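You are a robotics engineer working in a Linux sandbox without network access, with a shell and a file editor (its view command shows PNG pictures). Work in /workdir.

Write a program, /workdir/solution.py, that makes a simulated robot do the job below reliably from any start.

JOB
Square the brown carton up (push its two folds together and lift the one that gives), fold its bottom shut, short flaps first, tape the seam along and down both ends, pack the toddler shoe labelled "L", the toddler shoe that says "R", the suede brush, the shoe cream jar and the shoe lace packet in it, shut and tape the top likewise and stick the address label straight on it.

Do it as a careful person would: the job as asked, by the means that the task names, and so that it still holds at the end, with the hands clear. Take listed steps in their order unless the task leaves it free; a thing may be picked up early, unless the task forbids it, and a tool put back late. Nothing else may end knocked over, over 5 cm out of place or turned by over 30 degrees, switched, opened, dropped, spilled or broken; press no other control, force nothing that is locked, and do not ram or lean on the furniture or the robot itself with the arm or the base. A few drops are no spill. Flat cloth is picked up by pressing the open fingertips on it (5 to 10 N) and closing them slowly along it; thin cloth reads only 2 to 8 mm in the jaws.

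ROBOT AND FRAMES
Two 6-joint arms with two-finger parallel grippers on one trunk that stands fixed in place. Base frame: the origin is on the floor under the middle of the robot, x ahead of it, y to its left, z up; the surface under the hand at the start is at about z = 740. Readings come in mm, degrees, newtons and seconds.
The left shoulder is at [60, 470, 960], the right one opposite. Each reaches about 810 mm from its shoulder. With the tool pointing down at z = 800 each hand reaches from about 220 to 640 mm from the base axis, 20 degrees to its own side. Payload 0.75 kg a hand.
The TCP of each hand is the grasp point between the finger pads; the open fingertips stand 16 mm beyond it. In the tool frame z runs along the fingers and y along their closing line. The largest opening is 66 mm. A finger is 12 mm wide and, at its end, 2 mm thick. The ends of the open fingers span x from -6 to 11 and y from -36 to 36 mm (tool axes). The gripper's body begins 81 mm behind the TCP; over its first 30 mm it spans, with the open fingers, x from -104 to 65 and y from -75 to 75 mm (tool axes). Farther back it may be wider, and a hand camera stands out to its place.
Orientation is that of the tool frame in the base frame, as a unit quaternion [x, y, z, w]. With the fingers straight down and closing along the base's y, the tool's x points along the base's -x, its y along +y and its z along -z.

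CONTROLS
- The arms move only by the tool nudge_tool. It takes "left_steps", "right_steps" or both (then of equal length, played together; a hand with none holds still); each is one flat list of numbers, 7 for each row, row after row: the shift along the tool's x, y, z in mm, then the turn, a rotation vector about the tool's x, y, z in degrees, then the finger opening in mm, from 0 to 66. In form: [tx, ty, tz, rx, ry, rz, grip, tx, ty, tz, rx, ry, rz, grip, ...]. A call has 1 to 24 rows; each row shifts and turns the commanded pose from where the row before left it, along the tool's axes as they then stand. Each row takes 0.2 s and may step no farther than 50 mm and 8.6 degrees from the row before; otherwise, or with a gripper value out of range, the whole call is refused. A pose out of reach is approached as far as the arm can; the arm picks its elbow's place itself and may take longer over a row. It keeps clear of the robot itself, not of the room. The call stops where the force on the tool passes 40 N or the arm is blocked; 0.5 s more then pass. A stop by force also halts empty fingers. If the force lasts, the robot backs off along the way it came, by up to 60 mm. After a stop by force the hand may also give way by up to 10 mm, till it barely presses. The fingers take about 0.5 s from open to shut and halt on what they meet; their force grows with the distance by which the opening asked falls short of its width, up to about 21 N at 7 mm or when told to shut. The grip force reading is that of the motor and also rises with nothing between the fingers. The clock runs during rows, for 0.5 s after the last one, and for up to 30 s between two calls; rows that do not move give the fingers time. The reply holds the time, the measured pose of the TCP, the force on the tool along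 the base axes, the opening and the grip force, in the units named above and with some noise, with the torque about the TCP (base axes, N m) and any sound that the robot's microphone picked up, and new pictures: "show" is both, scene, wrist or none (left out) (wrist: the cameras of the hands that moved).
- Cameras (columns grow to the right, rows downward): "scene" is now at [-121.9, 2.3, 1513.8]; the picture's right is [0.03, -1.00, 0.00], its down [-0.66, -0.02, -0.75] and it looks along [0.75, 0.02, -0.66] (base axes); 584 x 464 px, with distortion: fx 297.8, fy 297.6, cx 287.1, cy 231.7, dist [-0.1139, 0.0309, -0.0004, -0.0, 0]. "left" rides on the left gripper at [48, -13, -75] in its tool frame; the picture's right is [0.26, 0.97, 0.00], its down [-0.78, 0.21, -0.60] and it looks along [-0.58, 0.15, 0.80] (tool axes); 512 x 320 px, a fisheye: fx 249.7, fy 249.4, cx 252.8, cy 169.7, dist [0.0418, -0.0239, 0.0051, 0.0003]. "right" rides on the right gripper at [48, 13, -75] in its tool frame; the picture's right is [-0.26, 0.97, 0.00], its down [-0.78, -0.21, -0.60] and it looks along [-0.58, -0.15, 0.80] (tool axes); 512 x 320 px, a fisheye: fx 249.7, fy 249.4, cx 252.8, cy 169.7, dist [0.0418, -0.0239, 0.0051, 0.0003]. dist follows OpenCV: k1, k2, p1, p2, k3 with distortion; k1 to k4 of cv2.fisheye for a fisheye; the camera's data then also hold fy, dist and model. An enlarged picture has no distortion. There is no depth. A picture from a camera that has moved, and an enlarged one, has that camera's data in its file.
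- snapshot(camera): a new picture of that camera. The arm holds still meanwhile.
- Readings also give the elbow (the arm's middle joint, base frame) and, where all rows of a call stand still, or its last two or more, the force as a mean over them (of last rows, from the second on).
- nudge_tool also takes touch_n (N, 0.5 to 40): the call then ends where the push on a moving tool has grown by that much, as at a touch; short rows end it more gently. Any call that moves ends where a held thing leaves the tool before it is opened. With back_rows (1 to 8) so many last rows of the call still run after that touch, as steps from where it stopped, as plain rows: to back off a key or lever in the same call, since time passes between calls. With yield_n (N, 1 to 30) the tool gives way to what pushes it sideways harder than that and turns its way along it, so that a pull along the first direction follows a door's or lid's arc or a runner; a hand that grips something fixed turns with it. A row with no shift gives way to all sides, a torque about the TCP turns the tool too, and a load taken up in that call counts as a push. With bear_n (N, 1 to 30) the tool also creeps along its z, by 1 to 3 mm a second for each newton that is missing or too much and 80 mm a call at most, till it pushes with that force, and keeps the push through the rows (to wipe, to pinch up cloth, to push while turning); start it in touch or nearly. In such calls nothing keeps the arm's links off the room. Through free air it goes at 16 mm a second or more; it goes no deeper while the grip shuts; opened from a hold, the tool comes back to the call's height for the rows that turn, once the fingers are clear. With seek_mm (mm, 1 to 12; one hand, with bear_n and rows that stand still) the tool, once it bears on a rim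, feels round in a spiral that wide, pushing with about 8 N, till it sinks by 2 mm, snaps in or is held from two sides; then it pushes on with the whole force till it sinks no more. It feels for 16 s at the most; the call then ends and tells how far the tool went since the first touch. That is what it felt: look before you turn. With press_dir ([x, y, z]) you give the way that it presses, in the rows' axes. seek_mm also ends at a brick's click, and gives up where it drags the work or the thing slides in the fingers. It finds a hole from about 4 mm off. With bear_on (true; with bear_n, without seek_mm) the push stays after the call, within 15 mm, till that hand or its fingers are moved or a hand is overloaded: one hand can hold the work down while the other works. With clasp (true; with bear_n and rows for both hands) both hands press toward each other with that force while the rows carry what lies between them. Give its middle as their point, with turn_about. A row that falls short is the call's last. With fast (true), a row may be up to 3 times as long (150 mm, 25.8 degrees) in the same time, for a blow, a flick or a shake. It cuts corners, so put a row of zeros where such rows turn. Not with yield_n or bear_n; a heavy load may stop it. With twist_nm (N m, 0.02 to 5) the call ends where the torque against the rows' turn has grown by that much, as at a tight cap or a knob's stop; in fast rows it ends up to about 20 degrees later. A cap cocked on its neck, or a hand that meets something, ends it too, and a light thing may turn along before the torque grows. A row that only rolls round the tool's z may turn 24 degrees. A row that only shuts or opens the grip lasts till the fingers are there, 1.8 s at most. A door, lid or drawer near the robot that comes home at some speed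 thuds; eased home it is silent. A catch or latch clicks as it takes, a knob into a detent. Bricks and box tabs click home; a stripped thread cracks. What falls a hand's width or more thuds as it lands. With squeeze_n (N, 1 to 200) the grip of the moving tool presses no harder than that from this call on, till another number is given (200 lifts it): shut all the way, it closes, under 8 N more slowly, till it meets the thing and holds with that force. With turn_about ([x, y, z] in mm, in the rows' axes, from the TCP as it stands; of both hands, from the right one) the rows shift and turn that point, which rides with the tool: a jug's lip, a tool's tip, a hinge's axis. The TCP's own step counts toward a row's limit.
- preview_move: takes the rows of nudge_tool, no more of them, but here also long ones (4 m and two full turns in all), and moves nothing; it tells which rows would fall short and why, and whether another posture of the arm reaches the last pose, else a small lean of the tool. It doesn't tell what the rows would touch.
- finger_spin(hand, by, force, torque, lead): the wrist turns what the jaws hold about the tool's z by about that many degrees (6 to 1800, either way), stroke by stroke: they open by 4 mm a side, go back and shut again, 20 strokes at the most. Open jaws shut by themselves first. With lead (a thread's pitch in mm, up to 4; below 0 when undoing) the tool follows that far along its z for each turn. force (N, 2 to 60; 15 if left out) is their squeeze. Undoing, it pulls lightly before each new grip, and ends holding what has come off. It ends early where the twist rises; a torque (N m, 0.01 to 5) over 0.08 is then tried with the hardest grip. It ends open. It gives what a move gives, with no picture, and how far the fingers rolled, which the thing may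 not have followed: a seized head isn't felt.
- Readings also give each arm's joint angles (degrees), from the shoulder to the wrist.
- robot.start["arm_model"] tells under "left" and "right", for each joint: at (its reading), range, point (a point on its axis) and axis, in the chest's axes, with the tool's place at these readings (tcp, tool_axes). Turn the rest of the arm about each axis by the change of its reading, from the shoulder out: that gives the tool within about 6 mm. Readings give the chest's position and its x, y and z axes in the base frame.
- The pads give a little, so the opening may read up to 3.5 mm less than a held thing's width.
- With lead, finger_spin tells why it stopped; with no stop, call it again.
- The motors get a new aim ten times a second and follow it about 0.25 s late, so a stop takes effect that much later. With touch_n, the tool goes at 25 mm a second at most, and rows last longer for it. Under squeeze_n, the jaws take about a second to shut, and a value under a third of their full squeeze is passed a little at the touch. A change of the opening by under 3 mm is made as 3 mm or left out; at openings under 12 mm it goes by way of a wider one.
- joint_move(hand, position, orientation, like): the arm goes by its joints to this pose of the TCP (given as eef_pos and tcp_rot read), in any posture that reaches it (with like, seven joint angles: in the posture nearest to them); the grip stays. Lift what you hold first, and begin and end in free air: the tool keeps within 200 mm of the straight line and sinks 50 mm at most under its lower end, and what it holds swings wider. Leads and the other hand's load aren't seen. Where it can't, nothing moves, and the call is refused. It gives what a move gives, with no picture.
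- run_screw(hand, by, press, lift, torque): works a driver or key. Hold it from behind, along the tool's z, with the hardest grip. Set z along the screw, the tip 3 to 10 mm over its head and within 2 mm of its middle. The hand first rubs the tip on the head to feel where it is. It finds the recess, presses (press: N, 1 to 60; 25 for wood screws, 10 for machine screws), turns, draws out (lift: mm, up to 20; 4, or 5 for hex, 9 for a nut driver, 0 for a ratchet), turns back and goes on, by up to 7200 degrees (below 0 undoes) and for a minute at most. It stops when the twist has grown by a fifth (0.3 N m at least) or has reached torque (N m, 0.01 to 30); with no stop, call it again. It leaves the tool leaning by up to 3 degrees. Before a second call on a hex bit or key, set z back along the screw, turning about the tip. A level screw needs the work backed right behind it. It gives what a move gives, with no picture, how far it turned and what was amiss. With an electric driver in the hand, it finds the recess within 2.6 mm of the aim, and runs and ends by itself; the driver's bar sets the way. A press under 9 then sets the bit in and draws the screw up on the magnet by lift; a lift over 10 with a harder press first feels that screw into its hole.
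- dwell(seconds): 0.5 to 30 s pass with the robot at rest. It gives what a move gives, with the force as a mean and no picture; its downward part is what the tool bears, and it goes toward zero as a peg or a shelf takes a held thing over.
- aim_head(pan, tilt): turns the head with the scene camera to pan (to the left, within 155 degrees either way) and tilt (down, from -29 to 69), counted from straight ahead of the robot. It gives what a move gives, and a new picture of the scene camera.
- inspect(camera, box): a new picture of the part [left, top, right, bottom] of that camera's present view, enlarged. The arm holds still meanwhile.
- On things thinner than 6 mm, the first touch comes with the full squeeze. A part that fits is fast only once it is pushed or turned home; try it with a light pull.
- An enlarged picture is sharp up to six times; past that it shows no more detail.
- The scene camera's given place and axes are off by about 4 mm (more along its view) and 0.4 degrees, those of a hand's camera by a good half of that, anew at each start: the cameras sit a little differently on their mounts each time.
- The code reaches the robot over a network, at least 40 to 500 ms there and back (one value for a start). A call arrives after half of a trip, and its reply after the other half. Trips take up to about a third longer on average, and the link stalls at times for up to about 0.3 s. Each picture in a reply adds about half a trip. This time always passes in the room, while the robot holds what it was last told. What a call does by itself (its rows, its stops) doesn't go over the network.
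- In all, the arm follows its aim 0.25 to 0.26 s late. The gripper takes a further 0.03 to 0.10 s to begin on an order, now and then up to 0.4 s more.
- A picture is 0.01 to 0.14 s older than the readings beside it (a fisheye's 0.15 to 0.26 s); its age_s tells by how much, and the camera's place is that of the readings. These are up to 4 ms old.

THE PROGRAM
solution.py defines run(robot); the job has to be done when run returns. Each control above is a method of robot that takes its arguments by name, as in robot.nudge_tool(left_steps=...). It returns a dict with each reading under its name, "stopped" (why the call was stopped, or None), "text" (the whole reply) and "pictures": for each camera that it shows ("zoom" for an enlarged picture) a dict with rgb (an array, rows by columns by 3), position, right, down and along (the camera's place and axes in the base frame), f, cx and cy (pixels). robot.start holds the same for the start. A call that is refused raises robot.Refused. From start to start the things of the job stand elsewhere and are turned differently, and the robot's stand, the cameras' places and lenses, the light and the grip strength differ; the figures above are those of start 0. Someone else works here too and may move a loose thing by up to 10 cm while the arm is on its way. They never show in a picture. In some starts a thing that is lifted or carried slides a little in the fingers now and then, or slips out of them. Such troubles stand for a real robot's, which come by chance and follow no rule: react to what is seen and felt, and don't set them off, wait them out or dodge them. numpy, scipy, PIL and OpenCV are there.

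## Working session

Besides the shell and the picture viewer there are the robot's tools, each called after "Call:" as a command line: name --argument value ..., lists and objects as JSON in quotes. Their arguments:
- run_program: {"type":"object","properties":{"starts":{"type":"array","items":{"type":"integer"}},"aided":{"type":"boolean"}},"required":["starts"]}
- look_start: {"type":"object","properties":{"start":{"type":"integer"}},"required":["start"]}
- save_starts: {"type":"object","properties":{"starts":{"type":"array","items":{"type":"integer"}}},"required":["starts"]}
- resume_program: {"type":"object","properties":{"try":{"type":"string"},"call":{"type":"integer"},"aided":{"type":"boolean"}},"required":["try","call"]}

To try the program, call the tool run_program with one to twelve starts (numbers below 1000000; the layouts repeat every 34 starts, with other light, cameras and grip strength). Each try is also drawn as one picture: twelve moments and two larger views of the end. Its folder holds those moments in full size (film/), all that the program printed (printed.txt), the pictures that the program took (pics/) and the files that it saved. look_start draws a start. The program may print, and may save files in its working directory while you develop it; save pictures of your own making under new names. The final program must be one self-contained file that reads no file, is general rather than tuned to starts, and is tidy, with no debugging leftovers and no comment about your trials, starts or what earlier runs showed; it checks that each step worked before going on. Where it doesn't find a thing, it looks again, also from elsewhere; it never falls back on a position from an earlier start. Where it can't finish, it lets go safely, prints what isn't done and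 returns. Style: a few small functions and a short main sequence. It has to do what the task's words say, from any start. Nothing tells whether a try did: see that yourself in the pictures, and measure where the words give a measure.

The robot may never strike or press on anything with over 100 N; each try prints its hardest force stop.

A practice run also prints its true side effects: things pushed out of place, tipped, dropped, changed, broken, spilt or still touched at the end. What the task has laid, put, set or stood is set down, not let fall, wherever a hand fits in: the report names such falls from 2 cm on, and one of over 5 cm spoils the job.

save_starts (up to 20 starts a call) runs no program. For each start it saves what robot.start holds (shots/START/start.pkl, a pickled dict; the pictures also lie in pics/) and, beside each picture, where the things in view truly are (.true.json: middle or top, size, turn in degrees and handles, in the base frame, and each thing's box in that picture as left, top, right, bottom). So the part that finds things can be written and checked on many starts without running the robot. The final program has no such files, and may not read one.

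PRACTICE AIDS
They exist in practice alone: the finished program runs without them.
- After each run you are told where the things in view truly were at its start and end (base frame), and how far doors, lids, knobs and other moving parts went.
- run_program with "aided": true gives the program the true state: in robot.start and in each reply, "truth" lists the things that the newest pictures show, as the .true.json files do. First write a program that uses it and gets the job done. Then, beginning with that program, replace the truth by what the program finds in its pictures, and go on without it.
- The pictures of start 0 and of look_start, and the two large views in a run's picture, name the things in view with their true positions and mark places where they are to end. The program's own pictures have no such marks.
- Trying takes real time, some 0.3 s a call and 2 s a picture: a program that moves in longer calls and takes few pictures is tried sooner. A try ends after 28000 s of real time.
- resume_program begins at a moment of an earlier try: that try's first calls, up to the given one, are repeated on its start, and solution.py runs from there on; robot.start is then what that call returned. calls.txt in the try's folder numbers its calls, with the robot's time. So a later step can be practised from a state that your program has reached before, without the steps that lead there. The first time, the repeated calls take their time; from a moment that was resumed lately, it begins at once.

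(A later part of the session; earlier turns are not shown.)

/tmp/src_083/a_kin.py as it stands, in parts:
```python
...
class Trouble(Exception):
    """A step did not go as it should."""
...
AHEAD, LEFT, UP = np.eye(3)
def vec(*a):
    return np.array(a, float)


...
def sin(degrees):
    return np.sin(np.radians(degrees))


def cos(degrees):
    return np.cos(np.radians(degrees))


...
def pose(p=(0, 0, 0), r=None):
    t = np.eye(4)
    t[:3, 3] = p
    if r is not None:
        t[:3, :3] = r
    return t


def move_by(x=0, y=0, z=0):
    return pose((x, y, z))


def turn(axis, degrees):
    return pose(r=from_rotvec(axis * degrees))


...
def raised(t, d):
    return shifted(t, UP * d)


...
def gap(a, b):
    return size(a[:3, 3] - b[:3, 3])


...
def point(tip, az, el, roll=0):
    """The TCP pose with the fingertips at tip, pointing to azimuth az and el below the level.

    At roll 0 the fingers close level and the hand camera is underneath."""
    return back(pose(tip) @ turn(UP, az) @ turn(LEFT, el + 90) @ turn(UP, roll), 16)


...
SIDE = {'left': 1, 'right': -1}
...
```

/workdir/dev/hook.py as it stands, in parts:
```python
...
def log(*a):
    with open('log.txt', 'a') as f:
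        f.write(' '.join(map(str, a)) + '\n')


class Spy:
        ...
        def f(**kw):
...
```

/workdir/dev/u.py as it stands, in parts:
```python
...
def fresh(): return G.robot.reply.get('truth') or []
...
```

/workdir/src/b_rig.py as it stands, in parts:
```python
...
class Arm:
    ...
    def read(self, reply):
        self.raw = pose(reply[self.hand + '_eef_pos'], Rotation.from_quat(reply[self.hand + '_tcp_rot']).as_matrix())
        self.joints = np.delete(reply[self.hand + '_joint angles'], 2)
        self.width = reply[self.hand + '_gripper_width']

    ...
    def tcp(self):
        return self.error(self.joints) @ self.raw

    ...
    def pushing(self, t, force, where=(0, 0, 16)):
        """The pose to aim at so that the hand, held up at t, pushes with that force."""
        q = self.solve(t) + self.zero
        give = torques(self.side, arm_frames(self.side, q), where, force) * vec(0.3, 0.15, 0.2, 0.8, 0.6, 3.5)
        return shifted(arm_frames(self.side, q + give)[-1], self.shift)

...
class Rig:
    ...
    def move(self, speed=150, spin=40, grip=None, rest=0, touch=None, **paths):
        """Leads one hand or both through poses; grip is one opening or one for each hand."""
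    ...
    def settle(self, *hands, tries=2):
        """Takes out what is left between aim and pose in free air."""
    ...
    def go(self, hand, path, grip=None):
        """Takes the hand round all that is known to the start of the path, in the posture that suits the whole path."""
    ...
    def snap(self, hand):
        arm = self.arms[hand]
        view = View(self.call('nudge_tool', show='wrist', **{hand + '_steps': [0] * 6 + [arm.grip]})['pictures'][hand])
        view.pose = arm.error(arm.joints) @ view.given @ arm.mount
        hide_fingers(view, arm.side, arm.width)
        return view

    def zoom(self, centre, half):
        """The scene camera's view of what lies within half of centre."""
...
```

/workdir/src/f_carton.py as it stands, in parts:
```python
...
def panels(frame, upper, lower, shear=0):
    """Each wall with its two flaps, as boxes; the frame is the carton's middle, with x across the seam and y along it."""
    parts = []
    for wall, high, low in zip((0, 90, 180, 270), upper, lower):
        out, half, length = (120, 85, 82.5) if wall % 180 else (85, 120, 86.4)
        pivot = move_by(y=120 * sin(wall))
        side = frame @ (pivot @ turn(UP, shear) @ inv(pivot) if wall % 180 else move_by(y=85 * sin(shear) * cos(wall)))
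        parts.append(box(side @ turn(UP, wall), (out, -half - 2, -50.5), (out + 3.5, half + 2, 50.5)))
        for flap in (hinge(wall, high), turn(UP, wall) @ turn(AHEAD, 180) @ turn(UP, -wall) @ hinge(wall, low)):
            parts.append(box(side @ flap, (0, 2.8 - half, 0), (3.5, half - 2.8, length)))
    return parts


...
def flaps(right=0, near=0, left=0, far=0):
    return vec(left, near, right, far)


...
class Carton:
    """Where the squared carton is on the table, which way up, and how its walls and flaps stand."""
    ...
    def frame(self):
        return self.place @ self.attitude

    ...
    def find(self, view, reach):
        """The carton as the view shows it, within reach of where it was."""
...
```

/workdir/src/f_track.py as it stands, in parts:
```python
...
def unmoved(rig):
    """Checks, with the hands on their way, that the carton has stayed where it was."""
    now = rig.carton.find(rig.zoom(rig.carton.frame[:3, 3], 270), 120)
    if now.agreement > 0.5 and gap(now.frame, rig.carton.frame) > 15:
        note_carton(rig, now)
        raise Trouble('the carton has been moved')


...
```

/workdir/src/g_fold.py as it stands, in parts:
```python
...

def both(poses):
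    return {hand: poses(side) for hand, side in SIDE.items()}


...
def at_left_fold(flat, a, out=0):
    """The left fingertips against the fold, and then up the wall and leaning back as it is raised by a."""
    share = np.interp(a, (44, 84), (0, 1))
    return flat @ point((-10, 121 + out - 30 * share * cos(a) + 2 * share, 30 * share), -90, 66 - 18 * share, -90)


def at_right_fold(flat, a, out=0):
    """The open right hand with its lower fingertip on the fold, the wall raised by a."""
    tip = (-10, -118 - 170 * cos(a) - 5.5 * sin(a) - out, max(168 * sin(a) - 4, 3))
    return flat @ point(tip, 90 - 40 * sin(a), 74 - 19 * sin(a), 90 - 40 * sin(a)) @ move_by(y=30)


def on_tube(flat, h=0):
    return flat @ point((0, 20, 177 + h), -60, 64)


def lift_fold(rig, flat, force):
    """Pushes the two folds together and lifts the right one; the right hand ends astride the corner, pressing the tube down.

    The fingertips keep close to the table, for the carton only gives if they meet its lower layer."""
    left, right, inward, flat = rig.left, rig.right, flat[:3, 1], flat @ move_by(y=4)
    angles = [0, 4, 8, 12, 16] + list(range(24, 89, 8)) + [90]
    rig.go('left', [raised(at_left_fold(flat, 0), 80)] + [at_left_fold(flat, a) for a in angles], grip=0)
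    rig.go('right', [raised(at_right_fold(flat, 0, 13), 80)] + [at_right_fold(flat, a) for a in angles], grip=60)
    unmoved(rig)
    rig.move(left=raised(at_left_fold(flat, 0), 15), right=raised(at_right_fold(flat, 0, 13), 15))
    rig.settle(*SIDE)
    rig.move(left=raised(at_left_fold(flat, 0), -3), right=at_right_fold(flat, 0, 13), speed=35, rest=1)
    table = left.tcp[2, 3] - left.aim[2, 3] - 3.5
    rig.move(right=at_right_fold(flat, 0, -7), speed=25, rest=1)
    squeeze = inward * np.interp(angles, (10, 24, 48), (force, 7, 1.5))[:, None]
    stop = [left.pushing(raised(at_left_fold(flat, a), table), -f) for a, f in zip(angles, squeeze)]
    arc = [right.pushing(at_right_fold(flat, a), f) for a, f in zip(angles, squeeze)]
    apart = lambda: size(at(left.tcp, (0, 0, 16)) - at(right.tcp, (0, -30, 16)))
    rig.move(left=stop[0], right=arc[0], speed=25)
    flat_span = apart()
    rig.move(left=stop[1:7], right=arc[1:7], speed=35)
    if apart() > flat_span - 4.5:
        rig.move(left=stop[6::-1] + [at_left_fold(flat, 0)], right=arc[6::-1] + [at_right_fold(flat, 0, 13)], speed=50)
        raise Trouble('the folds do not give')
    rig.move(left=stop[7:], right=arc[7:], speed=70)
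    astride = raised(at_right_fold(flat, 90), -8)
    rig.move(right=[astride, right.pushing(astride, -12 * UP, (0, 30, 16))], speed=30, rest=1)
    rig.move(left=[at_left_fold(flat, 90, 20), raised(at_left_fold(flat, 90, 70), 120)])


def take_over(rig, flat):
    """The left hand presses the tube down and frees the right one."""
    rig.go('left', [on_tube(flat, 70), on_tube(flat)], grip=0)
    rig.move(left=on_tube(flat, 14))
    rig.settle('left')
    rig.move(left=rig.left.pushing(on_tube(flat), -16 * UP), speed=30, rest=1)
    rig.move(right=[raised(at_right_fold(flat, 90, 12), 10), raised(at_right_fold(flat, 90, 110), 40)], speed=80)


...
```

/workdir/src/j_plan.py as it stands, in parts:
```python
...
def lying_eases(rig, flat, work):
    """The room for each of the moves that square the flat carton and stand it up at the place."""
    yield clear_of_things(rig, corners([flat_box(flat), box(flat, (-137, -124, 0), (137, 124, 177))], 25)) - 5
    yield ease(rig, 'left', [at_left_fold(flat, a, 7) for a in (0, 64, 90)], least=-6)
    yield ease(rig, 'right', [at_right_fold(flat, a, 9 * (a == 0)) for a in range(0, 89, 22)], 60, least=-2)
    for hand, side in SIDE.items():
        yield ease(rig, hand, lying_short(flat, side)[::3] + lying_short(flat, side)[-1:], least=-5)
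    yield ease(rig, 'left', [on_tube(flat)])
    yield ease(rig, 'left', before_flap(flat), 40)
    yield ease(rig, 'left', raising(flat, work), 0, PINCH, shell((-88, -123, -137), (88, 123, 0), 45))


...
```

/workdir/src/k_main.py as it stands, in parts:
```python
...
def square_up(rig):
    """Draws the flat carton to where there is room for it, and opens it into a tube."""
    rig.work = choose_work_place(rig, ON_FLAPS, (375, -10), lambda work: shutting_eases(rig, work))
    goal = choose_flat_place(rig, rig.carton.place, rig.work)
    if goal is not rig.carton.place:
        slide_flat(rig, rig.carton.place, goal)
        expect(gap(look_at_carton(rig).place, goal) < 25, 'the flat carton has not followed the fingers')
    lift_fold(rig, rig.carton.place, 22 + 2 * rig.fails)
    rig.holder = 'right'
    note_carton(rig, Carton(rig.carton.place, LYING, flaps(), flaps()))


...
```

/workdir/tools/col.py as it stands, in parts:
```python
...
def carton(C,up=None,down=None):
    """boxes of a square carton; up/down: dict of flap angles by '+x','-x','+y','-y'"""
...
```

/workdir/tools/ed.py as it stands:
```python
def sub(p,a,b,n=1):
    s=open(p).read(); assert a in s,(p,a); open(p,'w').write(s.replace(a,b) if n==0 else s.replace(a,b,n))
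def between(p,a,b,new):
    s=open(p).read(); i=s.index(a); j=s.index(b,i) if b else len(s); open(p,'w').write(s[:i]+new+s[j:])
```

Call:
run_program --starts '[70,51,52,61]' --aided true

```text
start 70: the program ran to its end; ended at 393 s after 238 calls; force stops 0; side effects: none; picture: runs/090_start70/film.png
truly, at the start (base frame, mm): brown carton middle [345.0, 90.0, 742.0], turned -76.0 degrees; toddler shoe middle [372.0, 405.0, 762.0], turned -15.0 degrees; brown carton inside top [302.0, 79.0, 828.0], turned -76.0 degrees; toddler shoe middle [340.0, 291.0, 762.0], turned -21.0 degrees; suede brush middle [561.0, 193.0, 754.0], turned 132.0 degrees; shoe cream jar middle [507.0, 426.0, 759.0], turned 123.0 degrees; shoe lace packet middle [598.0, 303.0, 751.0], turned 82.0 degrees; address label middle [431.0, -477.0, 815.0], turned -77.0 degrees; brown carton back bottom flap middle [294.0, -97.0, 752.0], turned to 0.0 degrees (shut 90.0, open 0.0); brown carton back wall middle [385.0, -76.0, 752.0], turned to 178.0 degrees (shut 90.0, open 0.0); brown carton front bottom flap middle [254.0, 68.0, 742.0], turned to 0.0 degrees (shut 90.0, open 0.0); brown carton left bottom flap middle [250.0, 103.0, 749.0], turned to 0.0 degrees (shut 90.0, open 0.0); brown carton left wall middle [337.0, 124.0, 749.0], turned to 2.0 degrees (shut 90.0, open 0.0); brown carton back top flap middle [476.0, -54.0, 752.0], turned to 0.0 degrees (shut 90.0, open 0.0); brown carton left top flap middle [425.0, 145.0, 749.0], turned to 0.0 degrees (shut 90.0, open 0.0); brown carton front top flap middle [437.0, 112.0, 742.0], turned to 0.0 degrees (shut 90.0, open 0.0)
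truly, at the end (base frame, mm): brown carton middle [401.0, 60.0, 742.0], turned -83.0 degrees; toddler shoe middle [372.0, 405.0, 762.0], turned -15.0 degrees; brown carton inside top [357.0, 55.0, 828.0], turned -83.0 degrees; toddler shoe middle [340.0, 291.0, 762.0], turned -21.0 degrees; suede brush middle [566.0, 197.0, 754.0], turned 124.0 degrees; shoe cream jar middle [507.0, 426.0, 759.0], turned 123.0 degrees; shoe lace packet middle [598.0, 303.0, 751.0], turned 82.0 degrees; address label middle [431.0, -477.0, 815.0], turned -77.0 degrees; red tape gun middle [474.0, -297.0, 769.0], turned -7.0 degrees; brown carton right wall middle [425.0, -144.0, 745.0], turned to 2.0 degrees (shut 90.0, open 0.0); brown carton left wall middle [397.0, 95.0, 749.0], turned to 2.0 degrees (shut 90.0, open 0.0); brown carton right bottom flap middle [336.0, -154.0, 745.0], turned to 0.2 degrees (shut 90.0, open 0.0); brown carton left bottom flap middle [308.0, 84.0, 749.0], turned to -0.1 degrees (shut 90.0, open 0.0); brown carton back wall middle [421.0, -109.0, 752.0], turned to 178.0 degrees (shut 90.0, open 0.0); brown carton left top flap middle [487.0, 105.0, 749.0], turned to -0.0 degrees (shut 90.0, open 0.0); brown carton back bottom flap middle [328.0, -120.0, 752.0], turned to 0.1 degrees (shut 90.0, open 0.0)
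truly, parts that move: brown carton back bottom flap turns from 90 (shut) to 0 (open) degrees: 0 at the start, 0 to 0.1 on the way, 0.1 at the end; brown carton back wall turns from 90 (shut) to 0 (open) degrees: 178 at the start, 170.2 to 178 on the way, 178 at the end; brown carton front bottom flap turns from 90 (shut) to 0 (open) degrees: 0 at the start, 0 to 0.4 on the way, 0.3 at the end; brown carton left bottom flap turns from 90 (shut) to 0 (open) degrees: 0 at the start, -0.1 to 0 on the way, -0.1 at the end; brown carton left wall turns from 90 (shut) to 0 (open) degrees: 2 at the start, 2 to 9.8 on the way, 2 at the end; brown carton back top flap turns from 90 (shut) to 0 (open) degrees: 0 at the start, 0 to 0.1 on the way, 0.1 at the end; brown carton left top flap turns from 90 (shut) to 0 (open) degrees: 0 at the start, 0 to 0 on the way, -0 at the end; brown carton front top flap turns from 90 (shut) to 0 (open) degrees: 0 at the start, 0 to 0.3 on the way, 0.3 at the end

start 51: the program ran to its end; ended at 328 s after 213 calls; force stops 0; side effects: none; picture: runs/090_start51/film.png
truly, at the start (base frame, mm): toddler shoe middle [472.0, 487.0, 762.0], turned -13.0 degrees; brown carton inside top [442.0, 161.0, 828.0], turned -83.0 degrees; toddler shoe middle [789.0, 498.0, 762.0], turned -165.0 degrees; suede brush middle [712.0, 224.0, 754.0], turned -114.0 degrees; shoe cream jar middle [647.0, 489.0, 759.0], turned 27.0 degrees; shoe lace packet middle [510.0, 348.0, 751.0], turned -4.0 degrees; address label middle [565.0, -377.0, 815.0], turned -82.0 degrees; brown carton back bottom flap middle [415.0, -13.0, 752.0], turned to 0.0 degrees (shut 90.0, open 0.0); brown carton front bottom flap middle [393.0,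 155.0, 742.0], turned to 0.0 degrees (shut 90.0, open 0.0); brown carton back wall middle [508.0, -1.0, 752.0], turned to 178.0 degrees (shut 90.0, open 0.0); brown carton left bottom flap middle [393.0, 191.0, 749.0], turned to 0.0 degrees (shut 90.0, open 0.0); brown carton left wall middle [482.0, 202.0, 749.0], turned to 2.0 degrees (shut 90.0, open 0.0); brown carton back top flap middle [601.0, 10.0, 752.0], turned to 0.0 degrees (shut 90.0, open 0.0); brown carton front top flap middle [580.0, 179.0, 742.0], turned to 0.0 degrees (shut 90.0, open 0.0); brown carton left top flap middle [571.0, 213.0, 749.0], turned to 0.0 degrees (shut 90.0, open 0.0); red tape gun middle [587.0, -212.0, 769.0], turned -2.0 degrees
truly, at the end (base frame, mm): brown carton middle [492.0, 173.0, 742.0], turned -82.0 degrees; toddler shoe middle [472.0, 487.0, 762.0], turned -13.0 degrees; brown carton inside top [448.0, 167.0, 828.0], turned -82.0 degrees; toddler shoe middle [789.0, 498.0, 762.0], turned -165.0 degrees; suede brush middle [712.0, 224.0, 754.0], turned -114.0 degrees; shoe cream jar middle [647.0, 489.0, 759.0], turned 27.0 degrees; shoe lace packet middle [510.0, 348.0, 751.0], turned -4.0 degrees; address label middle [565.0, -377.0, 815.0], turned -82.0 degrees; red tape gun middle [587.0, -212.0, 769.0], turned -2.0 degrees; brown carton right wall middle [520.0, -30.0, 745.0], turned to 2.0 degrees (shut 90.0, open 0.0); brown carton left wall middle [488.0, 208.0, 749.0], turned to 2.0 degrees (shut 90.0, open 0.0); brown carton right bottom flap middle [431.0, -42.0, 745.0], turned to 0.1 degrees (shut 90.0, open 0.0); brown carton back wall middle [515.0, 5.0, 752.0], turned to 178.0 degrees (shut 90.0, open 0.0); brown carton left bottom flap middle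 [398.0, 196.0, 749.0], turned to 0.1 degrees (shut 90.0, open 0.0); brown carton left top flap middle [577.0, 220.0, 749.0], turned to 0.0 degrees (shut 90.0, open 0.0); brown carton back bottom flap middle [422.0, -8.0, 751.0], turned to 0.2 degrees (shut 90.0, open 0.0)
truly, parts that move: brown carton back bottom flap turns from 90 (shut) to 0 (open) degrees: 0 at the start, 0 to 0.2 on the way, 0.2 at the end; brown carton front bottom flap turns from 90 (shut) to 0 (open) degrees: 0 at the start, 0 to 0.1 on the way, 0.1 at the end; brown carton back wall turns from 90 (shut) to 0 (open) degrees: 178 at the start, 169.9 to 178 on the way, 178 at the end; brown carton left bottom flap turns from 90 (shut) to 0 (open) degrees: 0 at the start, 0 to 0.1 on the way, 0.1 at the end; brown carton left wall turns from 90 (shut) to 0 (open) degrees: 2 at the start, 2 to 10.1 on the way, 2 at the end; brown carton back top flap turns from 90 (shut) to 0 (open) degrees: 0 at the start, 0 to 0.1 on the way, 0.1 at the end; brown carton front top flap turns from 90 (shut) to 0 (open) degrees: 0 at the start, 0 to 0.3 on the way, 0.3 at the end; brown carton left top flap turns from 90 (shut) to 0 (open) degrees: 0 at the start, 0 to 0 on the way, 0 at the end

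start 52: the program ran to its end; ended at 336 s after 212 calls; force stops 0; side effects: none; picture: runs/090_start52/film.png
truly, at the start (base frame, mm): toddler shoe middle [316.0, 316.0, 762.0], turned 21.0 degrees; brown carton inside top [400.0, 16.0, 828.0], turned -101.0 degrees; toddler shoe middle [344.0, 214.0, 762.0], turned -2.0 degrees; suede brush middle [655.0, 150.0, 754.0], turned 149.0 degrees; shoe cream jar middle [483.0, 209.0, 759.0], turned -144.0 degrees; shoe lace packet middle [584.0, 358.0, 751.0], turned 87.0 degrees; address label middle [444.0, -560.0, 815.0], turned -98.0 degrees; brown carton left bottom flap middle [362.0, 59.0, 749.0], turned to 0.0 degrees (shut 90.0, open 0.0); brown carton left wall middle [450.0, 41.0, 749.0], turned to 2.0 degrees (shut 90.0, open 0.0); brown carton front bottom flap middle [351.0, 25.0, 742.0], turned to 0.0 degrees (shut 90.0, open 0.0); brown carton back bottom flap middle [318.0, -141.0, 752.0], turned to 0.0 degrees (shut 90.0, open 0.0); brown carton left top flap middle [538.0, 24.0, 749.0], turned to 0.0 degrees (shut 90.0, open 0.0); brown carton back wall middle [410.0, -160.0, 752.0], turned to 178.0 degrees (shut 90.0, open 0.0); brown carton front top flap middle [535.0, -12.0, 742.0], turned to 0.0 degrees (shut 90.0, open 0.0); brown carton back top flap middle [502.0, -178.0, 752.0], turned to 0.0 degrees (shut 90.0, open 0.0)
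truly, at the end (base frame, mm): brown carton middle [434.0, 9.0, 742.0], turned -105.0 degrees; toddler shoe middle [316.0, 316.0, 762.0], turned 21.0 degrees; brown carton inside top [391.0, 21.0, 828.0], turned -105.0 degrees; toddler shoe middle [344.0, 214.0, 762.0], turned -2.0 degrees; suede brush middle [655.0, 150.0, 754.0], turned 149.0 degrees; shoe cream jar middle [483.0, 209.0, 759.0], turned -144.0 degrees; shoe lace packet middle [584.0, 358.0, 751.0], turned 87.0 degrees; address label middle [444.0, -560.0, 815.0], turned -98.0 degrees; red tape gun middle [411.0, -396.0, 769.0], turned 6.0 degrees; brown carton right wall middle [381.0, -189.0, 745.0], turned to 2.0 degrees (shut 90.0, open 0.0); brown carton left wall middle [443.0, 43.0, 749.0], turned to 2.0 degrees (shut 90.0, open 0.0); brown carton back wall middle [390.0, -155.0, 752.0], turned to 178.0 degrees (shut 90.0, open 0.0); brown carton right bottom flap middle [294.0, -166.0, 745.0], turned to 0.0 degrees (shut 90.0, open 0.0); brown carton left bottom flap middle [356.0, 66.0, 749.0], turned to 0.0 degrees (shut 90.0, open 0.0); brown carton left top flap middle [530.0, 20.0, 749.0], turned to 0.0 degrees (shut 90.0, open 0.0); brown carton back bottom flap middle [299.0, -131.0, 752.0], turned to 0.1 degrees (shut 90.0, open 0.0)
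truly, parts that move: brown carton left bottom flap turns from 90 (shut) to 0 (open) degrees: 0 at the start, 0 to 0 on the way, 0 at the end; brown carton left wall turns from 90 (shut) to 0 (open) degrees: 2 at the start, 2 to 10.2 on the way, 2 at the end; brown carton front bottom flap turns from 90 (shut) to 0 (open) degrees: 0 at the start, 0 to 0.3 on the way, 0.3 at the end; brown carton back bottom flap turns from 90 (shut) to 0 (open) degrees: 0 at the start, 0 to 0.1 on the way, 0.1 at the end; brown carton left top flap turns from 90 (shut) to 0 (open) degrees: 0 at the start, 0 to 0 on the way, 0 at the end; brown carton back wall turns from 90 (shut) to 0 (open) degrees: 178 at the start, 169.8 to 178 on the way, 178 at the end; brown carton front top flap turns from 90 (shut) to 0 (open) degrees: 0 at the start, 0 to 0.2 on the way, 0.2 at the end; brown carton back top flap turns from 90 (shut) to 0 (open) degrees: 0 at the start, 0 to 0 on the way, 0 at the end

start 61: the program ran to its end; ended at 340 s after 243 calls; force stops 0; side effects: none; picture: runs/090_start61/film.png
truly, at the start (base frame, mm): brown carton middle [290.0, 147.0, 742.0], turned -79.0 degrees; toddler shoe middle [334.0, 442.0, 762.0], turned 8.0 degrees; brown carton inside top [246.0, 138.0, 828.0], turned -79.0 degrees; toddler shoe middle [390.0, 352.0, 762.0], turned 10.0 degrees; suede brush middle [433.0, 541.0, 754.0], turned -50.0 degrees; shoe cream jar middle [568.0, 262.0, 759.0], turned 17.0 degrees; shoe lace packet middle [618.0, 420.0, 751.0], turned 128.0 degrees; address label middle [556.0, -433.0, 815.0], turned -81.0 degrees; brown carton back wall middle [323.0, -20.0, 752.0], turned to 178.0 degrees (shut 90.0, open 0.0);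 brown carton back bottom flap middle [231.0, -38.0, 752.0], turned to 0.0 degrees (shut 90.0, open 0.0); brown carton back top flap middle [415.0, -1.0, 752.0], turned to 0.0 degrees (shut 90.0, open 0.0); brown carton front bottom flap middle [198.0, 129.0, 742.0], turned to 0.0 degrees (shut 90.0, open 0.0); brown carton left wall middle [283.0, 181.0, 749.0], turned to 2.0 degrees (shut 90.0, open 0.0); brown carton left bottom flap middle [195.0, 164.0, 749.0], turned to 0.0 degrees (shut 90.0, open 0.0); brown carton front top flap middle [382.0, 165.0, 742.0], turned to 0.0 degrees (shut 90.0, open 0.0); brown carton left top flap middle [371.0, 199.0, 749.0], turned to 0.0 degrees (shut 90.0, open 0.0)
truly, at the end (base frame, mm): brown carton middle [380.0, 154.0, 742.0], turned -90.0 degrees; toddler shoe middle [334.0, 442.0, 762.0], turned 8.0 degrees; brown carton inside top [336.0, 155.0, 828.0], turned -90.0 degrees; toddler shoe middle [390.0, 354.0, 762.0], turned 9.0 degrees; suede brush middle [433.0, 541.0, 754.0], turned -50.0 degrees; shoe cream jar middle [568.0, 262.0, 759.0], turned 17.0 degrees; shoe lace packet middle [618.0, 420.0, 751.0], turned 128.0 degrees; address label middle [556.0, -433.0, 815.0], turned -81.0 degrees; red tape gun middle [420.0, -230.0, 769.0], turned 12.0 degrees; brown carton right wall middle [378.0, -51.0, 745.0], turned to 2.0 degrees (shut 90.0, open 0.0); brown carton left wall middle [380.0, 190.0, 749.0], turned to 2.0 degrees (shut 90.0, open 0.0); brown carton right bottom flap middle [289.0, -50.0, 745.0], turned to 0.1 degrees (shut 90.0, open 0.0); brown carton back wall middle [379.0, -15.0, 752.0], turned to 178.0 degrees (shut 90.0, open 0.0); brown carton left bottom flap middle [291.0, 190.0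, 749.0], turned to 0.0 degrees (shut 90.0, open 0.0); brown carton right top flap middle [468.0, -51.0, 745.0], turned to 0.0 degrees (shut 90.0, open 0.0); brown carton left top flap middle [470.0, 189.0, 749.0], turned to 0.0 degrees (shut 90.0, open 0.0)
truly, parts that move: brown carton back wall turns from 90 (shut) to 0 (open) degrees: 178 at the start, 168.6 to 178 on the way, 178 at the end; brown carton back bottom flap turns from 90 (shut) to 0 (open) degrees: 0 at the start, 0 to 0 on the way, 0 at the end; brown carton back top flap turns from 90 (shut) to 0 (open) degrees: 0 at the start, 0 to 0.1 on the way, 0.1 at the end; brown carton front bottom flap turns from 90 (shut) to 0 (open) degrees: 0 at the start, 0 to 0.3 on the way, 0.2 at the end; brown carton left wall turns from 90 (shut) to 0 (open) degrees: 2 at the start, 2 to 11.4 on the way, 2 at the end; brown carton left bottom flap turns from 90 (shut) to 0 (open) degrees: 0 at the start, 0 to 0 on the way, 0 at the end; brown carton front top flap turns from 90 (shut) to 0 (open) degrees: 0 at the start, 0 to 0.1 on the way, 0.1 at the end; brown carton left top flap turns from 90 (shut) to 0 (open) degrees: 0 at the start, 0 to 0 on the way, 0 at the end
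```

```bash
cd /workdir && for d in runs/090_*; do echo $d; grep "  X\|FAIL\|!!" $d/log.txt | sed 's/  */ /g; s/\[ /[/g'; done
```

```text
runs/090_start51
 X 11 0 felt 0.3 -0.7 [120 2 -302 9] 2.0 touch [120 2 -293 12] sq [121 5 -287 10] [121 5 -285 31] 9.7
 X 9 0 felt 0.6 -0.5 [120 2 -305 8] 2.0 touch [120 2 -294 8] sq [122 3 -286 7] [122 4 -285 31] 10.1
 X 3 3.5 felt 0.4 -0.5 [123 3 -304 5] 2.0 touch [123 4 -293 2] sq [122 5 -285 0] [121 6 -285 27] 2.0
 X 7 3.5 felt 0.6 -0.1 [121 6 -306 9] 2.0 touch [121 6 -295 6] sq [121 8 -287 4] [120 9 -287 27] 2.0
 X 5 3.5 felt 0.4 -0.3 [121 3 -305 4] 2.0 touch [121 3 -294 5] sq [121 6 -287 4] [121 6 -286 28] 2.0
 X 3 0 felt 0.8 0.1 [122 2 -304 4] 2.0 touch [122 2 -295 2] sq [120 4 -287 0] [120 5 -286 29] 2.0
 X 11 3.5 felt 0.3 -0.6 [120 2 -304 11] 2.0 touch [120 3 -293 10] sq [120 5 -288 8] [120 6 -287 29] 9.5
 X 5 0 felt 0.8 -0.6 [121 2 -306 4] 2.0 touch [121 2 -294 4] sq [122 3 -286 3] [121 3 -286 29] 2.0
 X 9 3.5 felt 0.6 -0.7 [122 4 -305 9] 2.0 touch [122 5 -293 8] sq [120 8 -288 5] [120 8 -287 26] 9.8
 X 7 0 felt 0.8 -0.6 [121 2 -305 8] 2.0 touch [120 2 -295 5] sq [120 4 -287 4] [120 5 -288 26] 2.0
runs/090_start52
 X 5 3.5 felt -1.6 0.7 [121 -1 -305 8] 2.0 touch [121 0 -294 3] sq [123 0 -283 4] [122 1 -283 31] 2.0
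 X 5 0 felt -1.5 0.7 [121 -1 -305 7] 2.0 touch [121 -1 -293 4] sq [122 -1 -283 5] [122 -1 -283 30] 2.0
 X 11 3.5 felt -1.7 0.9 [121 -1 -303 15] 2.0 touch [121 0 -293 9] sq [124 2 -283 9] [122 3 -283 29] 9.5
 X 7 0 felt -1.7 0.8 [121 -1 -304 10] 2.0 touch [121 -1 -293 4] sq [123 -1 -283 5] [123 0 -282 28] 2.0
 X 3 0 felt -1.8 0.9 [120 -1 -305 8] 2.0 touch [120 -1 -296 2] sq [122 -1 -283 2] [122 0 -283 29] 2.0
 X 3 3.5 felt -1.5 0.8 [121 -1 -304 5] 2.0 touch [121 0 -293 2] sq [124 1 -281 3] [123 3 -281 30] 2.6
 X 11 0 felt -1.7 0.7 [120 -1 -305 16] 2.0 touch [120 -1 -293 9] sq [123 0 -284 8] [123 0 -284 27] 2.0
 X 9 3.5 felt -1.6 0.7 [120 -1 -304 15] 2.0 touch [121 0 -293 7] sq [124 2 -282 7] [123 3 -284 26] 2.0
 X 9 0 felt -1.7 1.3 [120 -1 -305 12] 2.0 touch [120 -1 -294 8] sq [123 -1 -283 9] [121 0 -284 30] 10.2
 X 7 3.5 felt -1.6 0.7 [121 -1 -307 9] 2.0 touch [121 0 -294 5] sq [123 1 -283 7] [122 2 -284 30] 2.0
runs/090_start61
 X 3 3.5 felt -0.8 0.5 [123 6 -304 5] 2.0 touch [123 7 -293 3] sq [106 12 -262 16] [105 13 -265 40] 2.0
 X 5 3.5 felt -1.0 0.4 [121 3 -304 8] 2.0 touch [121 3 -293 4] sq [120 6 -285 4] [120 6 -286 28] 2.0
 X 7 0 felt -1.0 0.4 [122 0 -302 10] 2.0 touch [122 0 -291 8] sq [122 0 -284 6] [121 1 -283 31] 10.6
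 X 11 3.5 felt -0.9 0.3 [123 2 -306 11] 2.0 touch [122 2 -294 11] sq [122 3 -284 13] [121 4 -283 32] 9.4
 X 7 3.5 felt -1.0 0.1 [121 2 -303 6] 2.0 touch [121 3 -292 9] sq [122 4 -284 7] [121 5 -283 34] 11.4
 X 3 0 felt -0.9 0.2 [121 0 -304 4] 2.0 touch [121 0 -293 2] sq [122 0 -283 2] [122 1 -282 31] 2.0
 X 9 0 felt -1.0 0.2 [121 0 -305 8] 2.0 touch [121 0 -295 9] sq [122 1 -285 12] [121 1 -284 35] 11.0
 X 11 0 felt -0.9 0.2 [121 0 -305 11] 2.0 touch [121 0 -294 11] sq [122 0 -285 12] [120 1 -285 33] 9.8
 X 9 3.5 felt -0.9 0.3 [121 3 -305 8] 2.0 touch [121 3 -295 9] sq [121 4 -285 12] [120 5 -284 35] 11.2
 X 5 0 felt -0.9 -0.0 [121 0 -306 7] 2.0 touch [121 0 -293 4] sq [123 0 -283 3] [121 1 -283 30] 2.0
runs/090_start70
 X 3 0 felt 1.0 1.2 [122 2 -305 8] 2.0 touch [122 2 -294 4] sq [119 6 -286 2] [117 7 -287 31] 2.0
 X 5 0 felt 0.8 1.4 [120 2 -304 8] 2.0 touch [120 2 -294 7] sq [119 4 -287 6] [117 5 -287 32] 2.0
 X 7 0 felt 1.2 1.2 [122 2 -303 12] 2.0 touch [122 2 -293 3] sq [121 4 -284 3] [119 5 -285 30] 2.0
 X 9 3.5 felt 1.0 1.4 [120 5 -304 13] 2.0 touch [120 6 -293 8] sq [121 7 -285 7] [119 8 -286 29] 2.0
 X 11 0 felt 0.8 1.3 [122 2 -305 14] 2.0 touch [122 2 -293 11] sq [121 4 -285 10] [119 5 -285 31] 9.5
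 X 3 3.5 felt 1.0 1.2 [120 5 -305 8] 2.0 touch [120 6 -295 2] sq [120 7 -284 2] [118 8 -285 30] 2.0
 X 11 3.5 felt 1.1 1.4 [122 4 -303 16] 2.0 touch [122 5 -291 9] sq [120 8 -286 8] [118 10 -286 30] 9.8
 X 5 3.5 felt 0.9 1.1 [122 4 -304 8] 2.0 touch [122 4 -294 5] sq [120 7 -285 5] [119 8 -286 29] 2.0
 X 7 3.5 felt 1.2 1.3 [121 6 -305 12] 2.0 touch [121 6 -294 5] sq [104 14 -267 11] [101 16 -265 36] 2.0
 X 9 0 felt 1.1 1.3 [121 2 -305 12] 2.0 touch [121 2 -294 9] sq [120 4 -286 8] [118 5 -287 31] 2.0
```

```bash
cd /workdir && cp -r src /tmp/src_090 && python3 - <<'E'
exec(open('tools/ed.py').read())
p='src/g_fold.py'
between(p,'def at_right_fold','def on_tube','''def at_right_fold(flat, a, out=0):
    """The open right hand with its lower fingertip on the fold, the wall raised by a."""
    tip = (-10, -118 - 170 * cos(a) - 5.5 * sin(a) - out, max(168 * sin(a) - 4, FOLD_HIGH))
    return flat @ point(tip, 90 - 40 * sin(a), 74 - 19 * sin(a), 90 - 40 * sin(a)) @ move_by(y=30)


''')
sub(p,'''def both(poses):''','''FOLD_HIGH = 10.5


def both(poses):''')
between(p,'def lift_fold','def take_over','''def opened(rig, flat, a):
    """Whether the tube is seen to stand open by a; if it has not given, the flat carton is lifted as a whole."""
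    tube = Carton(flat, move_by(0, -85 * cos(a), 3.5 + 85 * sin(a)) @ turn(LEFT, -90), flaps(), flaps())
    tube.shear = a - 90
    return tube.find(rig.zoom(tube.frame[:3, 3], 270), 24).agreement > 0.45


def lift_fold(rig, flat, higher):
    """Pushes the two folds together and lifts the right one; the right hand ends astride the corner, pressing the tube down.

    The fold only gives if the fingertip meets it between its two layers, so both hands first feel for the table."""
    left, right, inward, flat = rig.left, rig.right, flat[:3, 1], flat @ move_by(y=9)
    angles = [0, 4, 8, 12, 16] + list(range(24, 89, 8)) + [90]
    landing = lambda h: {'left': raised(at_left_fold(flat, 0), h), 'right': raised(at_right_fold(flat, 0, 28), h - FOLD_HIGH)}
    rig.go('left', [landing(80)['left']] + [at_left_fold(flat, a) for a in angles], grip=0)
    rig.go('right', [landing(90)['right']] + [at_right_fold(flat, a) for a in angles], grip=60)
    unmoved(rig)
    rig.move(**landing(15))
    rig.settle(*SIDE)
    rig.move(speed=35, rest=1, **landing(-3))
    low, high = (arm.tcp[2, 3] - arm.aim[2, 3] - 3.5 + h for arm, h in ((left, 0), (right, higher)))
    rig.move(left=landing(low)['left'], right=[raised(at_right_fold(flat, 0, out), high) for out in (26, -7)], speed=25, rest=1)
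    squeeze = inward * np.interp(angles, (10, 24, 48), (20, 7, 1.5))[:, None]
    stop = [left.pushing(raised(at_left_fold(flat, a), low), -f) for a, f in zip(angles, squeeze)]
    arc = [right.pushing(raised(at_right_fold(flat, a), high * cos(a)), f) for a, f in zip(angles, squeeze)]
    rig.move(left=stop[:7], right=arc[:7], speed=30)
    if not opened(rig, flat, angles[6]):
        rig.move(left=[stop[5], at_left_fold(flat, 0, 3)], right=[arc[5], at_right_fold(flat, 8), at_right_fold(flat, 0, 15)], speed=50)
        raise Trouble('the folds do not give')
    rig.move(left=stop[7:], right=arc[7:], speed=70)
    astride = raised(at_right_fold(flat, 90), -8)
    rig.move(right=[astride, right.pushing(astride, -12 * UP, (0, 30, 16))], speed=30, rest=1)
    rig.move(left=[at_left_fold(flat, 90, 20), raised(at_left_fold(flat, 90, 70), 120)])


''')
sub('src/f_carton.py','move_by(y=85 * sin(shear) * cos(wall))','pose(85 * cos(wall) * vec(cos(shear) - 1, sin(shear), 0))')
sub('src/k_main.py','''    lift_fold(rig, rig.carton.place, 22 + 2 * rig.fails)
''','''    lift_fold(rig, rig.carton.place, (0, 1.5, -1.5, 3, 0)[rig.fails])
''')
sub('src/j_plan.py','''at_left_fold(flat, a, 7) for a in (0, 64, 90)], least=-6)''','''at_left_fold(flat, a, 10) for a in (0, 64, 90)], least=-6)''')
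sub('src/j_plan.py','''at_right_fold(flat, a, 9 * (a == 0))''','''at_right_fold(flat, a, 18 * (a == 0) - 5)''')
E
cat > dev/x10.py <<'E'
UNTIL = 'far'
def lift_fold(rig, flat, higher, f=lift_fold): f(rig, flat, -7 if rig.fails == 0 and int(flat[0, 3] * 10) % 2 else 0 if rig.fails < 2 else higher)
def opened(rig, flat, a):
    tube = Carton(flat, move_by(0, -85 * cos(a), 3.5 + 85 * sin(a)) @ turn(LEFT, -90), flaps(), flaps()); tube.shear = a - 90
    view = rig.zoom(tube.frame[:3, 3], 270)
    plank = Carton(flat, move_by(y=120) @ turn(AHEAD, -11) @ move_by(0, -205, 7) @ turn(LEFT, -90), flaps(), flaps()); plank.shear = -88
    t, p = tube.find(view, 24), plank.find(view, 24); rig.snap('right')
    th = [x['now'] if 'back' not in x['name'] else 180 - x['now'] for x in fresh() if x['name'].endswith('wall')]
    log('  X', rig.fails, 'true', th[:1], 'open %.2f sh %.0f moved %d' % (t.agreement, t.shear, gap(t.place, flat)), 'plank %.2f' % p.agreement)
    return th[0] > 12 if th else t.agreement > p.agreement
E
python3 tools/mk.py u.py,x10.py
```

```text
(no output)
```

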